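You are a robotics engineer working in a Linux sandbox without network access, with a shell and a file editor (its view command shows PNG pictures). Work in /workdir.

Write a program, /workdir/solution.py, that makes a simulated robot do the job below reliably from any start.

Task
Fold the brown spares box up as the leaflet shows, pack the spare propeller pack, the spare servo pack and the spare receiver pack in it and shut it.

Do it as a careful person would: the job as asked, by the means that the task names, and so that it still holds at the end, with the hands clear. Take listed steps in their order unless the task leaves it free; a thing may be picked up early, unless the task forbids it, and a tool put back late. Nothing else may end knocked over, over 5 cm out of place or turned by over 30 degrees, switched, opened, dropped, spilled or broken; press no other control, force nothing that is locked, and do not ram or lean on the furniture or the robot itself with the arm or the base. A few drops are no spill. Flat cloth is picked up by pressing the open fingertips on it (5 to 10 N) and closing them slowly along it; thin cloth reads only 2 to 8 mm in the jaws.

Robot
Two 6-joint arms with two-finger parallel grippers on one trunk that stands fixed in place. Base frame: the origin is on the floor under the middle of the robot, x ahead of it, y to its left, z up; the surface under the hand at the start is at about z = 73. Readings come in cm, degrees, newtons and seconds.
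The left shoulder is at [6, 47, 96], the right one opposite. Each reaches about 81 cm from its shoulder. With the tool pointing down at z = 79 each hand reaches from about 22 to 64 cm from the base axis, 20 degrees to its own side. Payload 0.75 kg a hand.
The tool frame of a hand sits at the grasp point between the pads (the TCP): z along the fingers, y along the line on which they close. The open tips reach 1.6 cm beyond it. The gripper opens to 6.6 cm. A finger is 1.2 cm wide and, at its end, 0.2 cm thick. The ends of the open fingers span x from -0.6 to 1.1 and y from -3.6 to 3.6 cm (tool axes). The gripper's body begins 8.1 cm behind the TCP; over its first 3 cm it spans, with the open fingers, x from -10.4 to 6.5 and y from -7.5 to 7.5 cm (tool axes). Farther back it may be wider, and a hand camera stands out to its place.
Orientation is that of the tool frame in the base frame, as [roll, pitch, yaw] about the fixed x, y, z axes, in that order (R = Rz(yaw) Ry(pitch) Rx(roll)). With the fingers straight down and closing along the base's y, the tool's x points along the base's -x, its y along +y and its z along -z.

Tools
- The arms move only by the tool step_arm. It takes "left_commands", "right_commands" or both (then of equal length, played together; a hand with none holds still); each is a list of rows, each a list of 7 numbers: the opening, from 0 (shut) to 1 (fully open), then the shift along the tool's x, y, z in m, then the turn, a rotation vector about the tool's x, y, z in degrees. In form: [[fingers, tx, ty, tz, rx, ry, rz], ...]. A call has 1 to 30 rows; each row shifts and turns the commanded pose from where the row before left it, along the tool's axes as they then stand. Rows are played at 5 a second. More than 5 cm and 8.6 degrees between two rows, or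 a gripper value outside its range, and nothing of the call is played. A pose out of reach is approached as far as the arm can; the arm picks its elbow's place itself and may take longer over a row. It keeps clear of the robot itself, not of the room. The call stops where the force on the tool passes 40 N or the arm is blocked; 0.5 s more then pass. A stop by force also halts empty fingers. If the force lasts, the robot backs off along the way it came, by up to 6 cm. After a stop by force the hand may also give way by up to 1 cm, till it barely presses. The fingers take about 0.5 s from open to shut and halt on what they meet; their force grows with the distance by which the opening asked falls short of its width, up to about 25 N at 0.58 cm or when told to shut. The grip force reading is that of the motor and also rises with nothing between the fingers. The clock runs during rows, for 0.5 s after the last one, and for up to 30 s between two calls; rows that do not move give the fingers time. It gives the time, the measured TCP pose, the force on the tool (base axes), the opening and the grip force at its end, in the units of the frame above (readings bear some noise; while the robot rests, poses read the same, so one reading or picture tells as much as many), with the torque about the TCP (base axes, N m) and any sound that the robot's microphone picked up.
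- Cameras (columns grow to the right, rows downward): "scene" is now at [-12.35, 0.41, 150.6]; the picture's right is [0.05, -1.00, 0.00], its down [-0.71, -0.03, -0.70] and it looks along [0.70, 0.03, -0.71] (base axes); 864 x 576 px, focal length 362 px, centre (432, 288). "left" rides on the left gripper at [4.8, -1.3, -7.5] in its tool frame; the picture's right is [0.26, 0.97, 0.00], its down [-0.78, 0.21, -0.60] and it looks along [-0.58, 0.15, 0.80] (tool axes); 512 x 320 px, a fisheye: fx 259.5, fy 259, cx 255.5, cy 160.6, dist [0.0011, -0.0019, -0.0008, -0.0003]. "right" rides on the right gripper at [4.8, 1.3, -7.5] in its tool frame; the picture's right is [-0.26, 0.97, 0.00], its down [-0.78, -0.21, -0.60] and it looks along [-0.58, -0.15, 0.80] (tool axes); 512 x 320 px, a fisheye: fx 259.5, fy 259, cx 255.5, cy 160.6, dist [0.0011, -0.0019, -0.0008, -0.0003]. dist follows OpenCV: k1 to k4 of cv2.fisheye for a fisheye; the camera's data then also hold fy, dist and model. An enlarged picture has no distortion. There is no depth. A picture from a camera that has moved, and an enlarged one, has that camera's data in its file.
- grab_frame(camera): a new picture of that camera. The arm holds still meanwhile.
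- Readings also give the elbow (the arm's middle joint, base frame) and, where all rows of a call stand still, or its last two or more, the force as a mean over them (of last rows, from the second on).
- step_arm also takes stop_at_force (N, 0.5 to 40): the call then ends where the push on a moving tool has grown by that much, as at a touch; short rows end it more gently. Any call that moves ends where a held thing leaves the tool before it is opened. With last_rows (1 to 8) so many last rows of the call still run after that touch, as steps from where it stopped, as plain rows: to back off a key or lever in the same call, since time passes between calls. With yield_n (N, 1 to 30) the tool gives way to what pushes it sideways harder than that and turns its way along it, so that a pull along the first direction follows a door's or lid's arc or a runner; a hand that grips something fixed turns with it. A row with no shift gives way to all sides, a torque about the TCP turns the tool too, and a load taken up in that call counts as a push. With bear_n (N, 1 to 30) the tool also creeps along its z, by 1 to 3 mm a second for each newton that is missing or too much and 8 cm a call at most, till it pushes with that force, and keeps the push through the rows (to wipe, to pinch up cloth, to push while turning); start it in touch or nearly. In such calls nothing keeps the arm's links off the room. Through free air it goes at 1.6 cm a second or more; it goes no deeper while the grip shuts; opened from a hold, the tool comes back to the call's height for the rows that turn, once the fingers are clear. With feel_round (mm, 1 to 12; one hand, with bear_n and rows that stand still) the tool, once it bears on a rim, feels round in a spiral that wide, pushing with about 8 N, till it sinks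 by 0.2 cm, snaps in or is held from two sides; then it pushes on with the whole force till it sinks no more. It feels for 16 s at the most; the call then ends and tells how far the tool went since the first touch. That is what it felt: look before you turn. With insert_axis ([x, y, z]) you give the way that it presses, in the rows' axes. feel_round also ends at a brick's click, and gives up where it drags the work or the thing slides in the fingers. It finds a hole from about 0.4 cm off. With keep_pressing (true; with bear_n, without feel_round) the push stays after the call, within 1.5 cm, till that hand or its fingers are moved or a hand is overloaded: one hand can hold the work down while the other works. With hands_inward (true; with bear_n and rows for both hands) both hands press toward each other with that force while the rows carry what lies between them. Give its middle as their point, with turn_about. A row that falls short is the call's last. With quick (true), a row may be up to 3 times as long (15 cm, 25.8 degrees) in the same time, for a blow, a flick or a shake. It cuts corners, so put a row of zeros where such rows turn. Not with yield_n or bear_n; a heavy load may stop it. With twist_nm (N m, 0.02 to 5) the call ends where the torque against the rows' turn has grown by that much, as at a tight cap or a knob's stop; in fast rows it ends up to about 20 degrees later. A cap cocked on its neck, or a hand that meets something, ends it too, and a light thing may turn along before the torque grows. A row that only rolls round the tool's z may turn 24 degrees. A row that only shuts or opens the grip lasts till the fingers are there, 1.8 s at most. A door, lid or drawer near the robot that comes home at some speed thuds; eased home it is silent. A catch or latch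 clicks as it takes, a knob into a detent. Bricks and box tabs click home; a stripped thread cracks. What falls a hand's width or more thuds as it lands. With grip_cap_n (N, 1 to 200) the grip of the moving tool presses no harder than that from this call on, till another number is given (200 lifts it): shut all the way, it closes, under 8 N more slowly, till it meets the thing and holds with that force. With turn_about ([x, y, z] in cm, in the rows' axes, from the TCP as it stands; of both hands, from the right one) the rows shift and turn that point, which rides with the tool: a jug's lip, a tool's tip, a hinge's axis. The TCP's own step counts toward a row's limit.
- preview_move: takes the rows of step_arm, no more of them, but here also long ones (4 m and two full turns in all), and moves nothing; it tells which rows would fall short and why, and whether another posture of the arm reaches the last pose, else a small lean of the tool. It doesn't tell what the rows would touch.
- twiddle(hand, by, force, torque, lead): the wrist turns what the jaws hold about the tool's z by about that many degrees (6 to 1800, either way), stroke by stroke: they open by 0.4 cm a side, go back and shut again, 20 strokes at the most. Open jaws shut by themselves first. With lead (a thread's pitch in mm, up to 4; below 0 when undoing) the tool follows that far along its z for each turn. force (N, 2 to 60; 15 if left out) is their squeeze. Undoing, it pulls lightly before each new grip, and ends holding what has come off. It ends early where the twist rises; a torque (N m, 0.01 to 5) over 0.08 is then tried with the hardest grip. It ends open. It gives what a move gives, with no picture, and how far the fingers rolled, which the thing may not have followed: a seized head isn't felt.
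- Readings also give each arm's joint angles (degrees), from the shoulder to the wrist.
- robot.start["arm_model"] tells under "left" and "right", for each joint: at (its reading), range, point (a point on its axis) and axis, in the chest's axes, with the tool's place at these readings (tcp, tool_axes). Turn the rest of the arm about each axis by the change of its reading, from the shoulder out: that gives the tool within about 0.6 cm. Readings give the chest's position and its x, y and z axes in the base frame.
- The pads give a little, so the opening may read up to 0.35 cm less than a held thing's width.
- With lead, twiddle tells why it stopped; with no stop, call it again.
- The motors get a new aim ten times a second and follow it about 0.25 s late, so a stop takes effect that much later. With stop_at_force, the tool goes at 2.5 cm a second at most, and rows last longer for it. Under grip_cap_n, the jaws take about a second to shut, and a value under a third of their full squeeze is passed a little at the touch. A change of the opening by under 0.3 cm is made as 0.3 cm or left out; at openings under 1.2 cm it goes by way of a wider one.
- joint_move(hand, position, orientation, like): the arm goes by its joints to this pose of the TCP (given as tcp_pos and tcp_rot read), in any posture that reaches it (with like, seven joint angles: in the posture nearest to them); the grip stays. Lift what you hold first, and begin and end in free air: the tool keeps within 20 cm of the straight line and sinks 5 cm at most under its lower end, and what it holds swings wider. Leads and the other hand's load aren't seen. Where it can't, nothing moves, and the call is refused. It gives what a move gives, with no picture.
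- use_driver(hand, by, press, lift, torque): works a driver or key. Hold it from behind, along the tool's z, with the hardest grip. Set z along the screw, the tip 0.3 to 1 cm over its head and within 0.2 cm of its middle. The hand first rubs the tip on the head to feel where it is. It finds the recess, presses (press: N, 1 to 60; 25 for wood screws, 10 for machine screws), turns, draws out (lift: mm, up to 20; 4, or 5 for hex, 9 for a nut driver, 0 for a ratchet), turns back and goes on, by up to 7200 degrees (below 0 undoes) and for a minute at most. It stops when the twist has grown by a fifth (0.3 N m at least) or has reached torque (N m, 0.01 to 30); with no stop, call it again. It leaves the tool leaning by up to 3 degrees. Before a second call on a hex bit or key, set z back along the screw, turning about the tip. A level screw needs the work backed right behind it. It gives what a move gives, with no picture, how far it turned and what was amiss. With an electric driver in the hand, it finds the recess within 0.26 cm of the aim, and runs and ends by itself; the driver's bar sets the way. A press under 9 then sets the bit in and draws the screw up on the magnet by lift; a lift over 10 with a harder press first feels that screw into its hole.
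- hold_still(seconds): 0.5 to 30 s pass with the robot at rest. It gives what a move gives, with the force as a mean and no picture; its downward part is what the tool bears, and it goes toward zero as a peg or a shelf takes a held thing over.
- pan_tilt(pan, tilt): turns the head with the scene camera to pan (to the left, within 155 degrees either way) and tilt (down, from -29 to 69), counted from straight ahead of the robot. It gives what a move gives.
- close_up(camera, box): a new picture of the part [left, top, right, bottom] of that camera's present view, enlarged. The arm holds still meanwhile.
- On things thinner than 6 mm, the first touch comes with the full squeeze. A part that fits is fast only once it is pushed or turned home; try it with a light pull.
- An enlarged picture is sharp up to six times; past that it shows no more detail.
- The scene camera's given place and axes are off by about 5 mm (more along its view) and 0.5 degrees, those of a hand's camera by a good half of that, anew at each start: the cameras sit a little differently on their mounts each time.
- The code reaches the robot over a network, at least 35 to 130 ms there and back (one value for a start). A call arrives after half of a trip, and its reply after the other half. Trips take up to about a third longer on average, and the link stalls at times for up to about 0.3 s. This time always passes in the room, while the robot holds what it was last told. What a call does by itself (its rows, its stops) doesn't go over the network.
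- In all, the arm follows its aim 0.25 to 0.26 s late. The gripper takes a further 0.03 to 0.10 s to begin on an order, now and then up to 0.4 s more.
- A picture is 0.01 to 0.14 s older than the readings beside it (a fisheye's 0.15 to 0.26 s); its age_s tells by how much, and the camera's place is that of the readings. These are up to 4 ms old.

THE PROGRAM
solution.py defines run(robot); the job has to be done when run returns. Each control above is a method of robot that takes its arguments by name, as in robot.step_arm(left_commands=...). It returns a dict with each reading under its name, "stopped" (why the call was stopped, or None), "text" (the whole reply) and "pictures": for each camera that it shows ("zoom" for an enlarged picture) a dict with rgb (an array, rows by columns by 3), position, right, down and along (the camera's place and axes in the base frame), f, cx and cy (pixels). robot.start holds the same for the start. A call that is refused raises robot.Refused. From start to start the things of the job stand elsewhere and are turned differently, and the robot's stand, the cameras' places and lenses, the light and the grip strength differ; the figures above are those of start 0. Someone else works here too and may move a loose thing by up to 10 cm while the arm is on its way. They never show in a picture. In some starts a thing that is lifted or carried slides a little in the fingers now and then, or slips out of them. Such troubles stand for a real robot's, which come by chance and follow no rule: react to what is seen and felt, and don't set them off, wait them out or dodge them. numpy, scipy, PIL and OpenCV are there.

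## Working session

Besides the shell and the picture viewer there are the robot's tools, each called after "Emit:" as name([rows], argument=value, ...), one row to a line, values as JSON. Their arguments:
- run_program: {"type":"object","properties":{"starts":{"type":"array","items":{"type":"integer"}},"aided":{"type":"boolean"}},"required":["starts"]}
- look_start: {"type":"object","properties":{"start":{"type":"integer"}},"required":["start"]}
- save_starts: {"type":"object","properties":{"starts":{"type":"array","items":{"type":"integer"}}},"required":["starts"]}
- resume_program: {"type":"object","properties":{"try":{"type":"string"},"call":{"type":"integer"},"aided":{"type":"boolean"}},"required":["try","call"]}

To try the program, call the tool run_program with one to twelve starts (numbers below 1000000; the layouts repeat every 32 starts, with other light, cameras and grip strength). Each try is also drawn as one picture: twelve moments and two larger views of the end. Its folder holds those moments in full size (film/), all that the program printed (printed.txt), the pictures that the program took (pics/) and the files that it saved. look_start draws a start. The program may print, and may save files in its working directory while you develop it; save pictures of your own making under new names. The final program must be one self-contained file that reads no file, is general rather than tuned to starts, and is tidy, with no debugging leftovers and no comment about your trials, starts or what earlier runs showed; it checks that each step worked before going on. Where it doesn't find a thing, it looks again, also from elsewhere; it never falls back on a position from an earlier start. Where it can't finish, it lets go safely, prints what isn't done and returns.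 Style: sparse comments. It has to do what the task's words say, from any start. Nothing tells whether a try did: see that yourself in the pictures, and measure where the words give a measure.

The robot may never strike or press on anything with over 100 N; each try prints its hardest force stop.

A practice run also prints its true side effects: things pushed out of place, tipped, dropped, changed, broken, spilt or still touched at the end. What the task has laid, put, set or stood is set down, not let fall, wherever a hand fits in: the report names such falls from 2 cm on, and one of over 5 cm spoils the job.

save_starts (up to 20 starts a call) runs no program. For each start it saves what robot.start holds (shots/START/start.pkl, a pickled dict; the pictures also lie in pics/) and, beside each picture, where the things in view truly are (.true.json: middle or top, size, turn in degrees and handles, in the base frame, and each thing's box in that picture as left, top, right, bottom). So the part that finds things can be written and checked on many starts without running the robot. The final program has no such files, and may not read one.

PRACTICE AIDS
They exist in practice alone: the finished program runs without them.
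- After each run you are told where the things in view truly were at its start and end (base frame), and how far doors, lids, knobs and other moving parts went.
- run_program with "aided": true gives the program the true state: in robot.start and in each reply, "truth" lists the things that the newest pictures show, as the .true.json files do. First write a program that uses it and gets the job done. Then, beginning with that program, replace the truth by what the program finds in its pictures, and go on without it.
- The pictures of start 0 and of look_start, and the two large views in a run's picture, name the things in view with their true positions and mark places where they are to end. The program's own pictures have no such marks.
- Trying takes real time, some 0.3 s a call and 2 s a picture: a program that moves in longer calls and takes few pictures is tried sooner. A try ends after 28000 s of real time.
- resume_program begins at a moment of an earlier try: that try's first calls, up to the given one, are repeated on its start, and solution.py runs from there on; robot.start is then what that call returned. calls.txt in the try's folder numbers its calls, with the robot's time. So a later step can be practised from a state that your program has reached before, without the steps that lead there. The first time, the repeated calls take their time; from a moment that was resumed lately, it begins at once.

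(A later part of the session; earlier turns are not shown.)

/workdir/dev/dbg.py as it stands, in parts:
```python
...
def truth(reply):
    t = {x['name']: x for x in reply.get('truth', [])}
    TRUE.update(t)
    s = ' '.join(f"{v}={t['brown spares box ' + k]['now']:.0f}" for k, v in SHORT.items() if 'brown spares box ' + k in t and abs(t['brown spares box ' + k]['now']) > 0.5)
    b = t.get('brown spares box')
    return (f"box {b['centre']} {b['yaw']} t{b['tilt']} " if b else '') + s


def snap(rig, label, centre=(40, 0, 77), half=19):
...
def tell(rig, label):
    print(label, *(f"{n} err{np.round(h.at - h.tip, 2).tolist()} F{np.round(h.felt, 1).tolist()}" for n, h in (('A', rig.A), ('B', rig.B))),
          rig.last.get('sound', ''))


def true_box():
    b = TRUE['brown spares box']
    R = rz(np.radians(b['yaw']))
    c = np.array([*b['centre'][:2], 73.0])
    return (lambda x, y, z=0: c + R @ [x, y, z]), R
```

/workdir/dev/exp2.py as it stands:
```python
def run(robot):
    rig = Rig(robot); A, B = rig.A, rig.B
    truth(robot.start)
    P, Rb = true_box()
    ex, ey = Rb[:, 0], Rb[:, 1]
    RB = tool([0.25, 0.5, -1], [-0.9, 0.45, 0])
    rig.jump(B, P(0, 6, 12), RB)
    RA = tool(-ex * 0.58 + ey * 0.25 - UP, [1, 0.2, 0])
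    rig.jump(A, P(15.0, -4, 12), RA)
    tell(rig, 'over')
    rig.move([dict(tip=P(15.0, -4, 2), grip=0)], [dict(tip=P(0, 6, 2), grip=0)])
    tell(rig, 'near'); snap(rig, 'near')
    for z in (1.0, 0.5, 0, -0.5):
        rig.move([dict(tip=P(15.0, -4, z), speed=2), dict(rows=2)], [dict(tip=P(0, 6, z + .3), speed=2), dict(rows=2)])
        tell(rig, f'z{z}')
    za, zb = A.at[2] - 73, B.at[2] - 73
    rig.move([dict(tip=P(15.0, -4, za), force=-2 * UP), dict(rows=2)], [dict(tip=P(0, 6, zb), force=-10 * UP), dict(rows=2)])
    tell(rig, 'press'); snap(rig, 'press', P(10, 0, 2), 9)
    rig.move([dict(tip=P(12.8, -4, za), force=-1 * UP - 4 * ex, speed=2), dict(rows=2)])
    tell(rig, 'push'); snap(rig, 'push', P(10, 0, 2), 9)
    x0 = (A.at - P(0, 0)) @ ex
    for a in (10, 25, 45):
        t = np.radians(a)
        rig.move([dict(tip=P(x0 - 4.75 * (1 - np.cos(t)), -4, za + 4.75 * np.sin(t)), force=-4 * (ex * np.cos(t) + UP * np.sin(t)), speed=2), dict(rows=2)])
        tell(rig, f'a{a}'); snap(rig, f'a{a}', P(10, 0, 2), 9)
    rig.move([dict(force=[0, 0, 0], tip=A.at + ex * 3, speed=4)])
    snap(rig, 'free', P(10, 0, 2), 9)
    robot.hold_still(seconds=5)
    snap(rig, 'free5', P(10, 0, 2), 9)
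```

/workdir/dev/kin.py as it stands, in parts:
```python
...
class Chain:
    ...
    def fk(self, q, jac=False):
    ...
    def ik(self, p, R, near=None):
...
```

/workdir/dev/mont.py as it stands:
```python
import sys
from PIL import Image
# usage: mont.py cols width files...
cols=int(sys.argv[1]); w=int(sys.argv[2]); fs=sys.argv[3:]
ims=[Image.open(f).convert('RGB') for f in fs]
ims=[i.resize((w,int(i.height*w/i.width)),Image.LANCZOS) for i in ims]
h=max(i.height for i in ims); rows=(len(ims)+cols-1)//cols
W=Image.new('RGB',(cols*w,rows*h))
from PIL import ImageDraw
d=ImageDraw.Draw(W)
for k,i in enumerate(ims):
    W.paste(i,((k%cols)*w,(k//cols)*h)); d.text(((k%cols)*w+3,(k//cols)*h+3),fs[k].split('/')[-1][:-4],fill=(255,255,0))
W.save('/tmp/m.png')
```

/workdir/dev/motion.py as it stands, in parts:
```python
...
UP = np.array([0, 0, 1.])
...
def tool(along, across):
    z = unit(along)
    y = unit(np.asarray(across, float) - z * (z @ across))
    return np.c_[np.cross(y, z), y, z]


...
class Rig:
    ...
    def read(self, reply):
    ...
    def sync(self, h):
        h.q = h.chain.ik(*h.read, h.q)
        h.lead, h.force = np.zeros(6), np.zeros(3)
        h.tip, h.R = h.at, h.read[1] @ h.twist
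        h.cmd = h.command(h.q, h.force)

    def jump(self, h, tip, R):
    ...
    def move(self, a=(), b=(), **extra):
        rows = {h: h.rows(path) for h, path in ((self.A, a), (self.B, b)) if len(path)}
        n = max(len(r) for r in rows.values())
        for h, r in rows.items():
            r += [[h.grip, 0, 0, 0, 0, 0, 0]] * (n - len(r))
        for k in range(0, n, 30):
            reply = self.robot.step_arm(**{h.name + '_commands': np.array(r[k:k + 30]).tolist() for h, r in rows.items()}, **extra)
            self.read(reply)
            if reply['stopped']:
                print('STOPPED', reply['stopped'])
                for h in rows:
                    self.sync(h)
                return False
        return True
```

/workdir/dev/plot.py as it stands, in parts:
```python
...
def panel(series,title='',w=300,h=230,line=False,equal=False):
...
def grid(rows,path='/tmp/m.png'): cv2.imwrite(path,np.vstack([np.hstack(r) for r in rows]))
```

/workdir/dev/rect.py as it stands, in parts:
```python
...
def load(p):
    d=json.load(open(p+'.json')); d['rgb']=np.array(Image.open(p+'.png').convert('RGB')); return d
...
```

Emit:
run_program(starts=[2], aided=true)

```text
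start 2: the program ran to its end; ended at 30 s after 22 calls; force stops 0; side effects: none; picture: runs/008_start2/film.png
truly, at the start (base frame, cm): brown spares box middle [38.3, 6.2, 73.1], turned -179.0 degrees; spare propeller pack middle [46.5, -38.0, 73.9], turned -42.0 degrees; brown spares box inside top [38.3, 6.0, 73.3], turned -179.0 degrees; spare servo pack middle [47.6, 32.6, 74.0], turned 152.0 degrees; spare receiver pack middle [58.7, 33.4, 74.0], turned -3.0 degrees; brown spares box inner wall middle [38.0, 23.1, 73.1], turned to 0.0 degrees (shut 90.0, open 0.0); brown spares box wall top middle [38.1, 20.4, 73.1], turned to -0.0 degrees (shut 90.0, open 0.0); brown spares box front wall middle [38.1, 17.7, 73.1], turned to -0.0 degrees (shut 90.0, open 0.0); brown spares box back wall middle [38.5, -5.3, 73.1], turned to -0.0 degrees (shut 90.0, open 0.0); brown spares box right front ear middle [27.1, 17.8, 73.1], turned to -0.0 degrees (shut 90.0, open 0.0); brown spares box right back ear middle [27.5, -5.5, 73.1], turned to 0.0 degrees (shut 90.0, open 0.0); brown spares box left front ear middle [49.1, 18.2, 73.1], turned to -0.0 degrees (shut 90.0, open 0.0); brown spares box lid middle [38.7, -16.3, 73.1], turned to 0.0 degrees (shut 90.0, open 0.0); brown spares box right lid wing middle [28.7, -16.8, 73.1], turned to 0.0 degrees (shut 90.0, open 0.0); brown spares box right side middle [27.3, 6.0, 73.1], turned to 0.0 degrees (shut 90.0, open 0.0); brown spares box left back ear middle [49.5, -5.1, 73.1], turned to 0.0 degrees (shut 90.0, open 0.0)
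truly, at the end (base frame, cm): brown spares box middle [38.3, 6.2, 73.1], turned -179.0 degrees; spare propeller pack middle [46.5, -38.0, 73.9], turned -42.0 degrees; brown spares box inside top [38.3, 6.0, 73.3], turned -179.0 degrees; spare servo pack middle [47.6, 32.6, 74.0], turned 152.0 degrees; spare receiver pack middle [58.7, 33.4, 74.0], turned -3.0 degrees; brown spares box back wall middle [38.5, -5.3, 73.1], turned to -0.0 degrees (shut 90.0, open 0.0); brown spares box right back ear middle [27.5, -5.5, 73.1], turned to 0.0 degrees (shut 90.0, open 0.0); brown spares box right side middle [27.3, 6.0, 73.1], turned to 0.0 degrees (shut 90.0, open 0.0); brown spares box left back ear middle [49.5, -5.1, 73.1], turned to 0.0 degrees (shut 90.0, open 0.0); brown spares box left side middle [49.3, 6.4, 73.1], turned to 0.0 degrees (shut 90.0, open 0.0); brown spares box lid middle [38.7, -16.3, 73.1], turned to 0.0 degrees (shut 90.0, open 0.0); brown spares box right lid wing middle [28.7, -16.8, 73.1], turned to 0.0 degrees (shut 90.0, open 0.0); brown spares box front wall middle [38.1, 17.7, 73.1], turned to -0.0 degrees (shut 90.0, open 0.0); brown spares box left lid wing middle [48.8, -16.4, 73.1], turned to 0.0 degrees (shut 90.0, open 0.0); brown spares box right front ear middle [27.1, 17.8, 73.1], turned to -0.0 degrees (shut 90.0, open 0.0); brown spares box wall top middle [38.1, 20.4, 73.1], turned to -0.0 degrees (shut 90.0, open 0.0)
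truly, parts that move: brown spares box inner wall turns from 90 (shut) to 0 (open) degrees: 0 at the start, 0 to 0 on the way, 0 at the end; brown spares box wall top turns from 90 (shut) to 0 (open) degrees: -0 at the start, -0 to -0 on the way, -0 at the end; brown spares box front wall turns from 90 (shut) to 0 (open) degrees: -0 at the start, -0 to -0 on the way, -0 at the end; brown spares box back wall turns from 90 (shut) to 0 (open) degrees: -0 at the start, -0 to -0 on the way, -0 at the end; brown spares box right front ear turns from 90 (shut) to 0 (open) degrees: -0 at the start, -0 to -0 on the way, -0 at the end; brown spares box right back ear turns from 90 (shut) to 0 (open) degrees: 0 at the start, 0 to 0 on the way, 0 at the end; brown spares box left front ear turns from 90 (shut) to 0 (open) degrees: -0 at the start, -0 to -0 on the way, -0 at the end; brown spares box lid turns from 90 (shut) to 0 (open) degrees: 0 at the start, 0 to 0 on the way, 0 at the end
over A err[0.03, -0.07, 0.06] F[0.7, -0.2, 1.6] B err[0.08, 0.04, 0.09] F[0.5, -0.1, 0.9] 
near A err[-0.08, -0.08, 8.62] F[0.7, -0.6, 2.4] B err[0.07, 0.05, 8.14] F[0.5, 1.3, 1.8] 
near box [38.3, 6.2, 73.1] -179.0 t0 
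z1.0 A err[0.03, -0.01, 8.86] F[0.7, -0.9, 2.2] B err[-0.08, -0.03, 7.92] F[-1.4, -2.2, 1.4] 
z0.5 A err[0.02, 0.01, 8.88] F[0.6, -0.8, 2.6] B err[-0.1, 0.01, 7.95] F[-0.9, -1.1, 1.4] 
z0 A err[0.03, -0.01, 8.87] F[0.9, -1.0, 2.1] B err[-0.06, 0.09, 8.08] F[-0.6, -0.5, 2.1] 
z-0.5 A err[0.04, 0.01, 8.79] F[0.7, -0.5, 2.2] B err[0.05, 0.14, 8.14] F[0.5, 0.3, 1.8] 
press A err[-0.2, 0.64, 8.06] F[0.3, -0.1, -3.2] B err[-1.01, -1.38, 5.21] F[0.3, 0.0, -3.0] 
press box [38.3, 6.2, 73.1] -179.0 t0 
push A err[1.53, 1.2, 8.58] F[-1.4, 3.8, 0.7] B err[-1.01, -1.34, 5.29] F[1.0, 0.8, -2.7] 
push box [38.3, 6.2, 73.1] -179.0 t0 
a10 A err[1.45, 0.88, 8.81] F[-1.0, 1.0, -2.7] B err[-1.0, -1.3, 5.36] F[1.1, 0.8, -2.8] 
a10 box [38.3, 6.2, 73.1] -179.0 t0 
a25 A err[1.3, 1.11, 8.39] F[-0.6, -0.6, -3.4] B err[-0.98, -1.27, 5.42] F[1.0, 0.9, -2.4] 
a25 box [38.3, 6.2, 73.1] -179.0 t0 
a45 A err[0.95, 1.06, 8.15] F[-1.0, 0.0, -3.4] B err[-0.98, -1.25, 5.49] F[1.3, 1.2, -2.3] 
a45 box [38.3, 6.2, 73.1] -179.0 t0 
free box [38.3, 6.2, 73.1] -179.0 t0 
free5 box [38.3, 6.2, 73.1] -179.0 t0
```

```bash
cd /workdir; cat > dev/last.sh <<'E'
#!/bin/bash
# montage of the zooms of the newest run: last.sh cols width [first] [count]
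d=$(ls -d runs/* | tail -1); echo $d
fs=$(ls $d/pics/*zoom.png | tail -n +${3:-1} | head -${4:-99})
python3 dev/mont.py $1 $2 $fs
E
chmod +x dev/last.sh; dev/last.sh 4 450; cat $(ls -d runs/* | tail -1)/printed.txt
```

```text
runs/008_start2
over A err[0.03, -0.07, 0.06] F[0.7, -0.2, 1.6] B err[0.08, 0.04, 0.09] F[0.5, -0.1, 0.9] 
near A err[-0.08, -0.08, 8.62] F[0.7, -0.6, 2.4] B err[0.07, 0.05, 8.14] F[0.5, 1.3, 1.8] 
near box [38.3, 6.2, 73.1] -179.0 t0 
z1.0 A err[0.03, -0.01, 8.86] F[0.7, -0.9, 2.2] B err[-0.08, -0.03, 7.92] F[-1.4, -2.2, 1.4] 
z0.5 A err[0.02, 0.01, 8.88] F[0.6, -0.8, 2.6] B err[-0.1, 0.01, 7.95] F[-0.9, -1.1, 1.4] 
z0 A err[0.03, -0.01, 8.87] F[0.9, -1.0, 2.1] B err[-0.06, 0.09, 8.08] F[-0.6, -0.5, 2.1] 
z-0.5 A err[0.04, 0.01, 8.79] F[0.7, -0.5, 2.2] B err[0.05, 0.14, 8.14] F[0.5, 0.3, 1.8] 
press A err[-0.2, 0.64, 8.06] F[0.3, -0.1, -3.2] B err[-1.01, -1.38, 5.21] F[0.3, 0.0, -3.0] 
press box [38.3, 6.2, 73.1] -179.0 t0 
push A err[1.53, 1.2, 8.58] F[-1.4, 3.8, 0.7] B err[-1.01, -1.34, 5.29] F[1.0, 0.8, -2.7] 
push box [38.3, 6.2, 73.1] -179.0 t0 
a10 A err[1.45, 0.88, 8.81] F[-1.0, 1.0, -2.7] B err[-1.0, -1.3, 5.36] F[1.1, 0.8, -2.8] 
a10 box [38.3, 6.2, 73.1] -179.0 t0 
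a25 A err[1.3, 1.11, 8.39] F[-0.6, -0.6, -3.4] B err[-0.98, -1.27, 5.42] F[1.0, 0.9, -2.4] 
a25 box [38.3, 6.2, 73.1] -179.0 t0 
a45 A err[0.95, 1.06, 8.15] F[-1.0, 0.0, -3.4] B err[-0.98, -1.25, 5.49] F[1.3, 1.2, -2.3] 
a45 box [38.3, 6.2, 73.1] -179.0 t0 
free box [38.3, 6.2, 73.1] -179.0 t0 
free5 box [38.3, 6.2, 73.1] -179.0 t0 
```

View /tmp/m.png

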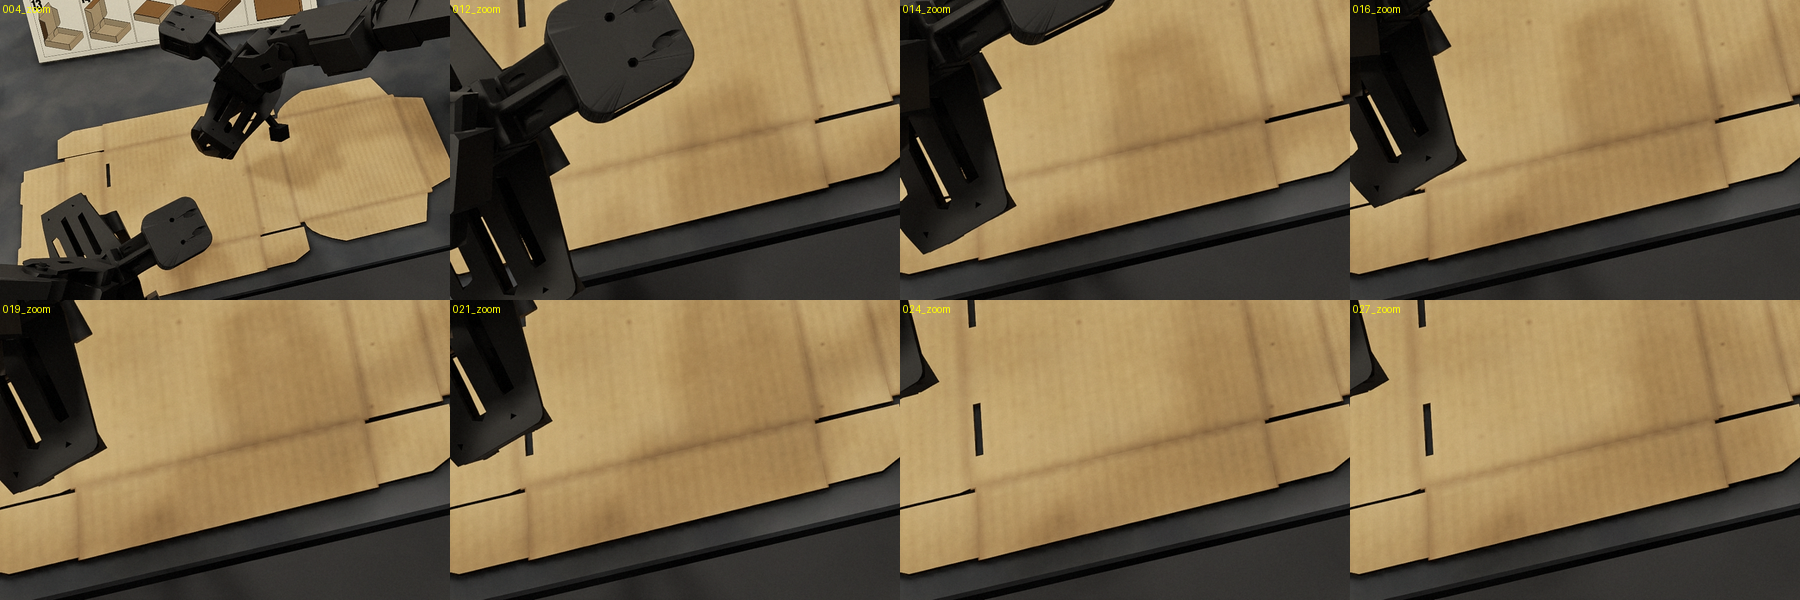

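```bash
cd /workdir; head -8 runs/008_start2/calls.txt; cat > /tmp/e.py <<'E'


def run(robot):
    rig = Rig(robot); A, B = rig.A, rig.B
    rig.read(robot.hold_still(seconds=0.5))
    for h in (A,B):
        rig.sync(h)
    rig.move([dict(tip=A.tip-8*UP, grip=0)], [dict(tip=B.tip-8*UP, grip=0)])
    print(rig.last['text'])
    tell(rig,'x')
E
cat dev/kin.py dev/motion.py dev/dbg.py /tmp/e.py > solution.py
```

```text
1 1.9 s joint_move
2 3.6 s joint_move
3 4.4 s step_arm
4 4.5 s close_up
5 6.1 s step_arm
6 7.5 s step_arm
7 8.9 s step_arm
8 10.3 s step_arm
```

Emit:
resume_program(try="008_start2", call=2)

```text
start 2: the program ran to its end; ended at 6 s after 2 calls; force stops 0; side effects: none; picture: runs/009_start2/film.png
truly, at the start (base frame, cm): brown spares box middle [38.3, 6.2, 73.1], turned -179.0 degrees; spare propeller pack middle [46.5, -38.0, 73.9], turned -42.0 degrees; brown spares box inside top [38.3, 6.0, 73.3], turned -179.0 degrees; spare servo pack middle [47.6, 32.6, 74.0], turned 152.0 degrees; spare receiver pack middle [58.7, 33.4, 74.0], turned -3.0 degrees; brown spares box inner wall middle [38.0, 23.1, 73.1], turned to 0.0 degrees (shut 90.0, open 0.0); brown spares box wall top middle [38.1, 20.4, 73.1], turned to -0.0 degrees (shut 90.0, open 0.0); brown spares box front wall middle [38.1, 17.7, 73.1], turned to -0.0 degrees (shut 90.0, open 0.0); brown spares box back wall middle [38.5, -5.3, 73.1], turned to -0.0 degrees (shut 90.0, open 0.0); brown spares box right front ear middle [27.1, 17.8, 73.1], turned to -0.0 degrees (shut 90.0, open 0.0); brown spares box right back ear middle [27.5, -5.5, 73.1], turned to 0.0 degrees (shut 90.0, open 0.0); brown spares box left front ear middle [49.1, 18.2,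 73.1], turned to -0.0 degrees (shut 90.0, open 0.0); brown spares box lid middle [38.7, -16.3, 73.1], turned to 0.0 degrees (shut 90.0, open 0.0); brown spares box right lid wing middle [28.7, -16.8, 73.1], turned to 0.0 degrees (shut 90.0, open 0.0); brown spares box right side middle [27.3, 6.0, 73.1], turned to 0.0 degrees (shut 90.0, open 0.0); brown spares box left back ear middle [49.5, -5.1, 73.1], turned to 0.0 degrees (shut 90.0, open 0.0)
truly, at the end (base frame, cm): brown spares box middle [38.3, 6.2, 73.1], turned -179.0 degrees; spare propeller pack middle [46.5, -38.0, 73.9], turned -42.0 degrees; brown spares box inside top [38.3, 6.0, 73.3], turned -179.0 degrees; spare servo pack middle [47.6, 32.6, 74.0], turned 152.0 degrees; spare receiver pack middle [58.7, 33.4, 74.0], turned -3.0 degrees; brown spares box back wall middle [38.5, -5.3, 73.1], turned to -0.0 degrees (shut 90.0, open 0.0); brown spares box right side middle [27.3, 6.0, 73.1], turned to 0.0 degrees (shut 90.0, open 0.0); brown spares box right front ear middle [27.1, 17.8, 73.1], turned to -0.0 degrees (shut 90.0, open 0.0); brown spares box right back ear middle [27.5, -5.5, 73.1], turned to 0.0 degrees (shut 90.0, open 0.0); brown spares box left back ear middle [49.5, -5.1, 73.1], turned to 0.0 degrees (shut 90.0, open 0.0); brown spares box left side middle [49.3, 6.4, 73.1], turned to 0.0 degrees (shut 90.0, open 0.0); brown spares box lid middle [38.7, -16.3, 73.1], turned to 0.0 degrees (shut 90.0, open 0.0); brown spares box front wall middle [38.1, 17.7, 73.1], turned to -0.0 degrees (shut 90.0, open 0.0); brown spares box right lid wing middle [28.7, -16.8, 73.1], turned to 0.0 degrees (shut 90.0, open 0.0); brown spares box wall top middle [38.1, 20.4, 73.1], turned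 to -0.0 degrees (shut 90.0, open 0.0); brown spares box left lid wing middle [48.8, -16.4, 73.1], turned to 0.0 degrees (shut 90.0, open 0.0)
truly, parts that move: brown spares box inner wall turns from 90 (shut) to 0 (open) degrees: 0 at the start, 0 to 0 on the way, 0 at the end; brown spares box wall top turns from 90 (shut) to 0 (open) degrees: -0 at the start, -0 to -0 on the way, -0 at the end; brown spares box front wall turns from 90 (shut) to 0 (open) degrees: -0 at the start, -0 to -0 on the way, -0 at the end; brown spares box back wall turns from 90 (shut) to 0 (open) degrees: -0 at the start, -0 to -0 on the way, -0 at the end; brown spares box right front ear turns from 90 (shut) to 0 (open) degrees: -0 at the start, -0 to -0 on the way, -0 at the end; brown spares box right back ear turns from 90 (shut) to 0 (open) degrees: 0 at the start, 0 to 0 on the way, 0 at the end; brown spares box left front ear turns from 90 (shut) to 0 (open) degrees: -0 at the start, -0 to -0 on the way, -0 at the end; brown spares box lid turns from 90 (shut) to 0 (open) degrees: 0 at the start, 0 to 0 on the way, 0 at the end
time_s: 6.0
left_tcp_pos: [22.44, 10.15, 84.95]
left_tcp_rot: [153.5, 19.0, 101.1]
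left_wrist_force: [1.1, -1.0, 2.7]
left_moment: [0.05, 0.03, 0.04]
left_finger_gap: 5.0
left_gripper_force: 0.1
left_joint angles: [78.7, 13.8, 0.0, 122.9, -50.5, 35.3, 44.4]
left_elbow: [8.5, 34.32, 123.71]
left hand out of reach, approached as far as the arm can: row 1 (row 1: the arm would meet the robot's body; short by 0.9 cm and 0.0 degrees)
right_tcp_pos: [37.99, -0.52, 83.76]
right_tcp_rot: [179.8, 28.4, -116.6]
right_wrist_force: [-0.7, 0.8, 1.9]
right_moment: [-0.1, 0.08, -0.01]
right_finger_gap: 5.0
right_gripper_force: 0.0
right_joint angles: [53.8, 34.2, 0.0, 88.4, 9.6, 29.8, -16.9]
right_elbow: [18.89, -29.4, 117.49]
left joints allow a turn about the tool's z of: [220.0, -130.0]
right joints allow a turn about the tool's z of: [190.0, -160.0]
chest position: [-0.02, -0.01, 96.0]
chest axes: [[1.0, 0.0, 0.0], [0.0, 1.0, 0.0], [0.0, 0.0, 1.0]]
head pan, tilt: [-13.7, 48.6]
x A err[-0.07, 0.18, 6.45] F[1.1, -1.0, 2.7] B err[-0.25, -0.27, 5.18] F[-0.7, 0.8, 1.9]
```

```bash
cd /workdir; python3 - <<'E'
s=open('dev/motion.py').read()
s=s.replace("""            if reply['stopped']:
                print('STOPPED', reply['stopped'])
""","""            short = [line for line in reply['text'].splitlines() if 'out of reach' in line]
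            if reply['stopped'] or short:
                print('STOPPED', reply['stopped'], short)
""")
open('dev/motion.py','w').write(s)
s=open('dev/exp2.py').read()
s=s.replace("RA = tool(-ex * 0.58 + ey * 0.25 - UP, [1, 0.2, 0])","RA = tool(-ex * 0.45 + ey * 0.3 - UP, -ey)").replace("RB = tool([0.25, 0.5, -1]","RB = tool([0.25, 0.65, -1]").replace("P(0, 6,","P(-1, 7,")
open('dev/exp2.py','w').write(s)
E
cat dev/kin.py dev/motion.py dev/dbg.py dev/exp2.py > solution.py
```

```text
(no output)
```

Emit:
run_program(starts=[1], aided=true)

```text
start 1: the program ran to its end; ended at 28 s after 22 calls; force stops 0; side effects: spares box is still touched; picture: runs/010_start1/film.png
truly, at the start (base frame, cm): brown spares box middle [43.8, 7.8, 73.1], turned -174.0 degrees; spare propeller pack middle [42.7, -34.8, 73.9], turned -165.0 degrees; brown spares box inside top [43.8, 7.6, 73.3], turned -174.0 degrees; spare servo pack middle [37.0, 32.9, 74.0], turned 39.0 degrees; spare receiver pack middle [47.3, 41.4, 74.0], turned 45.0 degrees; brown spares box inner wall middle [42.1, 24.6, 73.1], turned to 0.0 degrees (shut 90.0, open 0.0); brown spares box wall top middle [42.4, 22.0, 73.1], turned to -0.0 degrees (shut 90.0, open 0.0); brown spares box front wall middle [42.6, 19.3, 73.1], turned to -0.0 degrees (shut 90.0, open 0.0); brown spares box left front ear middle [53.6, 20.6, 73.1], turned to -0.0 degrees (shut 90.0, open 0.0); brown spares box right front ear middle [31.7, 18.4, 73.1], turned to -0.0 degrees (shut 90.0, open 0.0); brown spares box right back ear middle [34.0, -4.7, 73.1], turned to 0.0 degrees (shut 90.0, open 0.0); brown spares box left side middle [54.8, 8.9, 73.1], turned to 0.0 degrees (shut 90.0, open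 0.0); brown spares box right side middle [32.8, 6.7, 73.1], turned to 0.0 degrees (shut 90.0, open 0.0); brown spares box right lid wing middle [36.1, -15.9, 73.1], turned to 0.0 degrees (shut 90.0, open 0.0); brown spares box back wall middle [44.9, -3.7, 73.1], turned to -0.0 degrees (shut 90.0, open 0.0); brown spares box lid middle [46.0, -14.6, 73.1], turned to 0.0 degrees (shut 90.0, open 0.0)
truly, at the end (base frame, cm): brown spares box middle [44.3, 7.3, 73.1], turned -177.0 degrees; spare propeller pack middle [42.7, -34.8, 73.9], turned -165.0 degrees; brown spares box inside top [44.3, 7.1, 73.3], turned -177.0 degrees; spare servo pack middle [37.0, 32.9, 74.0], turned 39.0 degrees; spare receiver pack middle [47.3, 41.4, 74.0], turned 45.0 degrees; brown spares box back wall middle [45.0, -4.3, 73.1], turned to 0.0 degrees (shut 90.0, open 0.0); brown spares box right side middle [33.3, 6.6, 73.2], turned to 0.0 degrees (shut 90.0, open 0.0); brown spares box right front ear middle [32.7, 18.4, 73.2], turned to 0.2 degrees (shut 90.0, open 0.0); brown spares box left back ear middle [55.9, -3.6, 73.2], turned to 0.1 degrees (shut 90.0, open 0.0); brown spares box right back ear middle [34.0, -4.8, 73.2], turned to 0.2 degrees (shut 90.0, open 0.0); brown spares box left side middle [55.3, 7.9, 73.2], turned to 0.1 degrees (shut 90.0, open 0.0); brown spares box lid middle [45.6, -15.2, 73.1], turned to -0.0 degrees (shut 90.0, open 0.0); brown spares box front wall middle [43.6, 18.8, 73.2], turned to 0.1 degrees (shut 90.0, open 0.0); brown spares box wall top middle [43.5, 21.4, 73.2], turned to -0.0 degrees (shut 90.0, open 0.0); brown spares box left lid wing middle [55.6, -15.0, 73.2], turned to 0.0 degrees (shut 90.0, open 0.0); brown spares box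 right lid wing middle [35.6, -16.1, 73.2], turned to 0.0 degrees (shut 90.0, open 0.0)
truly, parts that move: brown spares box inner wall turns from 90 (shut) to 0 (open) degrees: 0 at the start, 0 to 0 on the way, -0 at the end; brown spares box wall top turns from 90 (shut) to 0 (open) degrees: -0 at the start, -0 to -0 on the way, -0 at the end; brown spares box front wall turns from 90 (shut) to 0 (open) degrees: -0 at the start, -0 to 0.1 on the way, 0.1 at the end; brown spares box left front ear turns from 90 (shut) to 0 (open) degrees: -0 at the start, -0 to -0 on the way, -0 at the end; brown spares box right front ear turns from 90 (shut) to 0 (open) degrees: -0 at the start, -0 to 0.2 on the way, 0.2 at the end; brown spares box right back ear turns from 90 (shut) to 0 (open) degrees: 0 at the start, 0 to 0.2 on the way, 0.2 at the end; brown spares box left side turns from 90 (shut) to 0 (open) degrees: 0 at the start, 0 to 0.1 on the way, 0.1 at the end; brown spares box right side turns from 90 (shut) to 0 (open) degrees: 0 at the start, 0 to 0.1 on the way, 0 at the end
over A err[-0.01, -0.08, 0.07] F[1.8, -4.7, -1.6] B err[0.18, -0.08, 0.09] F[0.3, 1.1, 2.6] 
near A err[-0.08, 0.07, 0.08] F[-0.3, 0.6, 2.6] B err[0.17, -0.08, 0.0] F[-2.8, -2.8, 3.0] 
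near box [43.8, 7.8, 73.1] -174.0 t0 
z1.0 A err[-0.05, -0.02, 0.14] F[-0.6, 2.3, 2.8] B err[0.31, 0.0, 0.11] F[-2.5, -1.6, 2.8] 
z0.5 A err[-0.06, 0.04, 0.07] F[-0.7, 2.6, 3.0] B err[0.22, -0.06, 0.05] F[-4.5, -4.2, 4.2] 
z0 A err[-0.04, -0.01, 0.19] F[-2.5, 4.6, 7.2] B err[0.35, 0.07, 0.54] F[-4.6, -4.0, 6.8] 
z-0.5 A err[0.03, -0.1, 0.7] F[-7.7, 12.3, 19.2] B err[0.55, 0.27, 1.01] F[-5.6, -5.6, 10.7] 
press A err[-0.22, 0.13, 0.0] F[1.8, -2.6, -1.5] B err[0.09, -0.31, 0.03] F[4.9, 5.5, 6.2] 
press box [43.7, 7.6, 73.1] -174.0 t0 
push A err[0.47, 0.34, 0.11] F[-7.9, 2.6, 5.9] B err[0.31, -0.66, 0.02] F[4.0, 2.6, 7.8] 
push box [44.2, 7.3, 73.1] -176.0 t0 
a10 A err[1.36, 1.24, -0.02] F[-0.3, 0.4, -3.4] B err[0.32, -0.71, 0.03] F[4.7, 3.2, 7.6] 
a10 box [44.3, 7.3, 73.1] -177.0 t0 
a25 A err[1.29, 1.14, -0.22] F[-1.0, 0.5, -3.3] B err[0.31, -0.71, 0.03] F[3.8, 3.3, 7.2] 
a25 box [44.3, 7.3, 73.1] -177.0 t0 
a45 A err[0.97, 1.11, -0.24] F[-0.5, -0.3, -3.2] B err[0.33, -0.71, 0.01] F[4.1, 3.3, 7.4] 
a45 box [44.3, 7.3, 73.1] -177.0 t0 
free box [44.3, 7.3, 73.1] -177.0 t0 
free5 box [44.3, 7.3, 73.1] -177.0 t0
```

```bash
cd /workdir; dev/last.sh 4 450
```

```text
runs/010_start1
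```

View /tmp/m.png

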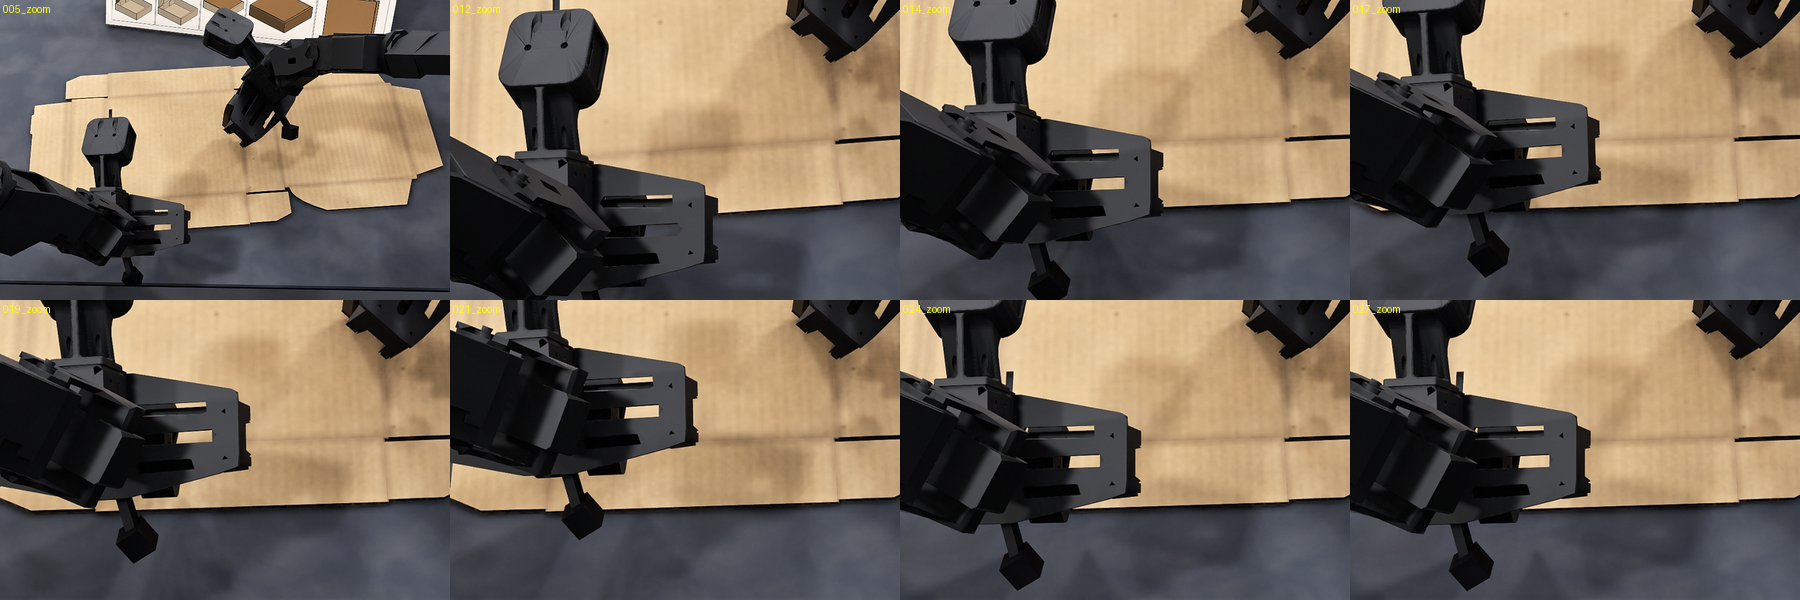

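```bash
cd /workdir; cat >> dev/dbg.py <<'E'


def hsnap(rig, h, label):
    r = rig.robot.grab_frame(camera=h.name)
    print(label, truth(r))
    return r
E
cat > dev/last.sh <<'E'
#!/bin/bash
# montage of the pictures of the newest run: last.sh cols width [first] [count] [pattern]
d=${RUN:-$(ls -d runs/* | tail -1)}; echo $d
fs=$(ls $d/pics/*${5}.png | grep -v /000_ | tail -n +${3:-1} | head -${4:-99})
python3 dev/mont.py $1 $2 $fs
E
cat > dev/exp2.py <<'E'


def run(robot):
    rig = Rig(robot); A, B = rig.A, rig.B
    truth(robot.start)
    P, Rb = true_box()
    ex, ey = Rb[:, 0], Rb[:, 1]
    RB = tool([0.25, 0.65, -1], [-0.9, 0.45, 0])
    rig.jump(B, P(-3, 4, 12), RB)
    RA = tool(-ex * 0.16 + ey * 0.2 - UP, -ex)
    off = RA[:, 1] * 3.3
    rig.jump(A, P(15.0, -2, 12) + off, RA)
    rig.move([dict(tip=P(15.0, -2, 2) + off, grip=1)], [dict(tip=P(-3, 4, 2), grip=0)])
    rig.move([dict(tip=P(15.0, -2, 0) + off, speed=2), dict(force=-2 * UP, rows=2)], [dict(tip=P(-3, 4, .3), speed=2), dict(force=-14 * UP), dict(rows=2)])
    tell(rig, 'press'); hsnap(rig, A, 'press')
    za = (A.at - off)[2] - 73
    rig.move([dict(tip=P(13.4, -2, za) + off, force=-2 * UP, speed=2), dict(force=-1 * UP - 5 * ex, rows=3), dict(rows=2)])
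    tell(rig, 'push'); hsnap(rig, A, 'push')
    x0 = (A.at - off - P(0, 0)) @ ex
    for a in (3, 10, 25, 45):
        t = np.radians(a)
        rig.move([dict(tip=P(x0 - 4.75 * (1 - np.cos(t)), -2, za + 4.75 * np.sin(t)) + off, force=-5 * ex + UP, speed=2), dict(rows=2)])
        tell(rig, f'a{a}'); hsnap(rig, A, f'a{a}')
    snap(rig, 'held', P(10, 0, 2), 12)
    rig.move([dict(force=[0, 0, 0], tip=A.at + ex * 2 + UP * 2, speed=4)])
    snap(rig, 'free', P(10, 0, 2), 12)
E
cat dev/kin.py dev/motion.py dev/dbg.py dev/exp2.py > solution.py
```

```text
(no output)
```

Emit:
run_program(starts=[1], aided=true)

```text
start 1: the program ran to its end; ended at 19 s after 18 calls; force stops 0; side effects: spares box is still touched; picture: runs/011_start1/film.png
truly, at the start (base frame, cm): brown spares box middle [43.8, 7.8, 73.1], turned -174.0 degrees; spare propeller pack middle [42.7, -34.8, 73.9], turned -165.0 degrees; brown spares box inside top [43.8, 7.6, 73.3], turned -174.0 degrees; spare servo pack middle [37.0, 32.9, 74.0], turned 39.0 degrees; spare receiver pack middle [47.3, 41.4, 74.0], turned 45.0 degrees; brown spares box inner wall middle [42.1, 24.6, 73.1], turned to 0.0 degrees (shut 90.0, open 0.0); brown spares box wall top middle [42.4, 22.0, 73.1], turned to -0.0 degrees (shut 90.0, open 0.0); brown spares box front wall middle [42.6, 19.3, 73.1], turned to -0.0 degrees (shut 90.0, open 0.0); brown spares box left front ear middle [53.6, 20.6, 73.1], turned to -0.0 degrees (shut 90.0, open 0.0); brown spares box right front ear middle [31.7, 18.4, 73.1], turned to -0.0 degrees (shut 90.0, open 0.0); brown spares box right back ear middle [34.0, -4.7, 73.1], turned to 0.0 degrees (shut 90.0, open 0.0); brown spares box left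 side middle [54.8, 8.9, 73.1], turned to 0.0 degrees (shut 90.0, open 0.0); brown spares box right side middle [32.8, 6.7, 73.1], turned to 0.0 degrees (shut 90.0, open 0.0); brown spares box right lid wing middle [36.1, -15.9, 73.1], turned to 0.0 degrees (shut 90.0, open 0.0); brown spares box back wall middle [44.9, -3.7, 73.1], turned to -0.0 degrees (shut 90.0, open 0.0); brown spares box lid middle [46.0, -14.6, 73.1], turned to 0.0 degrees (shut 90.0, open 0.0)
truly, at the end (base frame, cm): brown spares box middle [44.7, 7.9, 73.1], turned -177.0 degrees; spare propeller pack middle [42.7, -34.8, 73.9], turned -165.0 degrees; brown spares box inside top [44.7, 7.7, 73.3], turned -177.0 degrees; spare servo pack middle [37.0, 32.9, 74.0], turned 39.0 degrees; spare receiver pack middle [47.3, 41.4, 74.0], turned 45.0 degrees; brown spares box back wall middle [45.3, -3.6, 73.1], turned to 0.1 degrees (shut 90.0, open 0.0); brown spares box right side middle [33.7, 7.2, 73.2], turned to 0.0 degrees (shut 90.0, open 0.0); brown spares box left side middle [55.7, 8.5, 73.2], turned to 0.1 degrees (shut 90.0, open 0.0); brown spares box left back ear middle [56.3, -3.0, 73.2], turned to 0.1 degrees (shut 90.0, open 0.0); brown spares box right front ear middle [33.0, 19.0, 73.2], turned to 0.0 degrees (shut 90.0, open 0.0); brown spares box front wall middle [44.0, 19.4, 73.2], turned to 0.3 degrees (shut 90.0, open 0.0); brown spares box right back ear middle [34.4, -4.2, 73.2], turned to 0.1 degrees (shut 90.0, open 0.0); brown spares box wall top middle [43.9, 22.1, 73.2], turned to -0.0 degrees (shut 90.0, open 0.0); brown spares box inner wall middle [43.7, 24.7, 73.2], turned to -0.0 degrees (shut 90.0, open 0.0); brown spares box lid middle [46.0, -14.6,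 73.2], turned to -0.1 degrees (shut 90.0, open 0.0); brown spares box left front ear middle [55.0, 20.2, 73.2], turned to -0.0 degrees (shut 90.0, open 0.0)
truly, parts that move: brown spares box inner wall turns from 90 (shut) to 0 (open) degrees: 0 at the start, 0 to 0 on the way, -0 at the end; brown spares box wall top turns from 90 (shut) to 0 (open) degrees: -0 at the start, -0 to -0 on the way, -0 at the end; brown spares box front wall turns from 90 (shut) to 0 (open) degrees: -0 at the start, -0 to 0.3 on the way, 0.3 at the end; brown spares box left front ear turns from 90 (shut) to 0 (open) degrees: -0 at the start, -0 to -0 on the way, -0 at the end; brown spares box right front ear turns from 90 (shut) to 0 (open) degrees: -0 at the start, -0 to -0 on the way, 0 at the end; brown spares box right back ear turns from 90 (shut) to 0 (open) degrees: 0 at the start, 0 to 0.1 on the way, 0.1 at the end; brown spares box left side turns from 90 (shut) to 0 (open) degrees: 0 at the start, 0 to 0.1 on the way, 0.1 at the end; brown spares box right side turns from 90 (shut) to 0 (open) degrees: 0 at the start, 0 to 5 on the way, 0 at the end
press A err[-0.35, 0.22, 0.27] F[-4.3, 8.2, 19.5] B err[0.44, 0.22, 0.51] F[4.7, 6.2, 19.6] 
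press box [44.0, 8.1, 73.1] -174.0 t0 
push A err[0.49, 0.26, 0.08] F[-11.3, 3.8, 7.8] B err[0.45, 0.2, 0.52] F[4.8, 5.8, 19.6] 
push box [44.1, 8.1, 73.1] -174.0 t0 
a3 A err[0.43, 0.31, -0.1] F[-11.8, 3.1, 2.0] B err[0.77, -0.04, 0.52] F[5.4, 5.0, 19.5] 
a3 box [44.5, 7.9, 73.1] -176.0 t0 
a10 A err[0.5, 0.37, -0.33] F[-7.1, -2.9, -5.4] B err[0.86, -0.1, 0.52] F[5.6, 5.2, 19.2] 
a10 box [44.6, 7.9, 73.1] -176.0 t0 rs=5
a25 A err[2.7, 1.42, 0.39] F[-0.6, 0.5, -3.4] B err[0.9, -0.14, 0.53] F[4.2, 3.7, 20.6] 
a25 box [44.7, 7.9, 73.1] -177.0 t0 
a45 A err[2.54, 1.37, 0.3] F[-0.5, -0.2, -3.8] B err[0.9, -0.14, 0.53] F[4.7, 4.7, 19.9] 
a45 box [44.7, 7.9, 73.1] -177.0 t0 
held box [44.7, 7.9, 73.1] -177.0 t0 
free box [44.7, 7.9, 73.1] -177.0 t0
```

```bash
cd /workdir; dev/last.sh 4 450
```

```text
runs/011_start1
```

View /tmp/m.png

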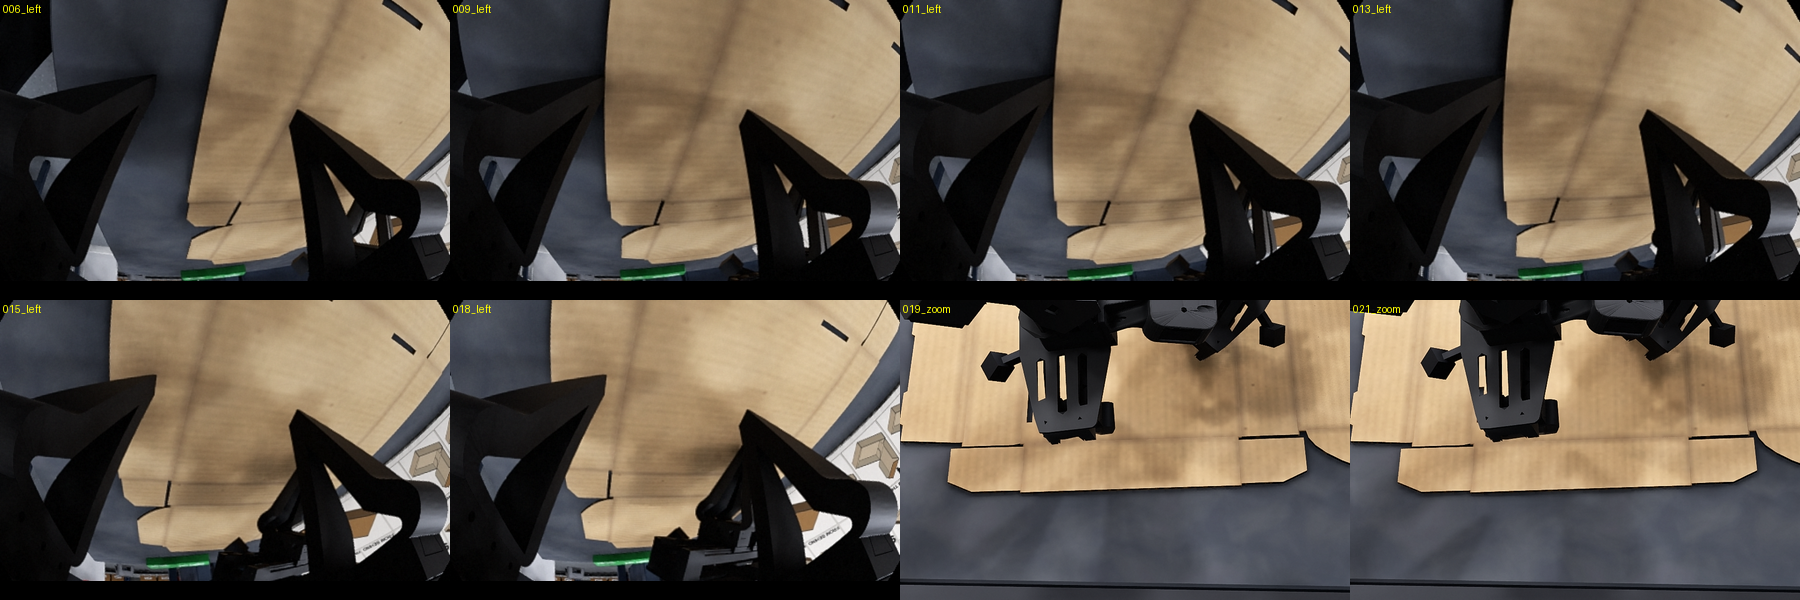

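```bash
cd /workdir; cat >> dev/dbg.py <<'E'


LOG = []
_read = Rig.read


def _logged(self, reply):
    _read(self, reply)
    if self.A.cmd is not None:
        import pickle
        LOG.append({h.name: dict(cmd=h.cmd, read=h.read, felt=h.felt, moment=reply[h.name + '_moment'], aim=h.tip, force=h.force, q=h.q, lead=h.lead) for h in (self.A, self.B)})
        pickle.dump(LOG, open('log.pkl', 'wb'))


Rig.read = _logged
E
cat > dev/exp2.py <<'E'


def run(robot):
    rig = Rig(robot); A, B = rig.A, rig.B
    truth(robot.start)
    P, Rb = true_box()
    ex, ey = Rb[:, 0], Rb[:, 1]
    RB = tool([0.25, 0.65, -1], [-0.9, 0.45, 0])
    rig.jump(B, P(-4, 3, 12), RB)
    RA = tool(-ex * 0.16 + ey * 0.2 - UP, -ex)
    off = RA[:, 1] * 3.3
    y = 1
    rig.jump(A, P(15.0, y, 12) + off, RA)
    rig.move([dict(tip=P(15.0, y, 2) + off, grip=1)], [dict(tip=P(-4, 3, 2), grip=0)])
    rig.move([dict(tip=P(15.0, y, 0.15) + off, speed=2), dict(rows=3)], [dict(tip=P(-4, 3, .3), speed=2), dict(force=-16 * UP), dict(rows=3)])
    tell(rig, 'press')
    za = (A.at - off)[2] - 73
    rig.move([dict(tip=P(13.4, y, za - .1) + off, speed=2), dict(force=- 7 * ex, rows=3), dict(rows=3)])
    tell(rig, 'push'); hsnap(rig, A, 'push')
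    x0 = (A.at - off - P(0, 0)) @ ex
    for a in (3, 6, 9, 12, 15, 20, 25, 35, 45):
        t = np.radians(a)
        rig.move([dict(tip=P(x0 - 4.75 * (1 - np.cos(t)), y, za + 4.75 * np.sin(t)) + off, force=-7 * ex, speed=2), dict(rows=3)])
        tell(rig, f'a{a}'); hsnap(rig, A, f'  z={(A.at - off)[2] - 73 - za:.2f}')
    rig.move([dict(force=[0, 0, 0], tip=A.at + ex * 2 + UP * 2, speed=4)])
    snap(rig, 'free', P(10, 0, 2), 12)
E
cat dev/kin.py dev/motion.py dev/dbg.py dev/exp2.py > solution.py
cat > dev/fitk.py <<'E'
import sys,glob; sys.path.insert(0,'dev')
from kin import *
import pickle
from plot import *
log=sum([pickle.load(open(f,'rb')) for f in sys.argv[1:]],[])
ch={'left':Chain([6,47,96]),'right':Chain([6,-47,96])}
D={}
for h in ch:
    E=[];T=[]
    for l in log:
        d=l[h]; qc=ch[h].ik(*d['cmd'],d['q']); qm=ch[h].ik(*d['read'],d['q'])
        if qc is None or qm is None: continue
        p,R,J=ch[h].fk(qm,True)
        lever = J[2] + np.cross(J[3:].T, -12 * R[:, 2])[:, 2]
        sag = np.radians(lever * [0, 0.025, 0.016, 0.1, 0.06, 0])
        J[:3]/=100
        T.append(-J.T@np.r_[d['felt'],d['moment']]); E.append(np.degrees(qc-qm-sag))
    D[h]=(np.array(E),np.array(T))
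grid([[panel([(D[h][0][:,j],D[h][1][:,j]) for h in ch],f'j{j}',w=400,h=280) for j in js] for js in ((0,1,2),(3,4,5))],'/tmp/k.png')
E
```

```text
(no output)
```

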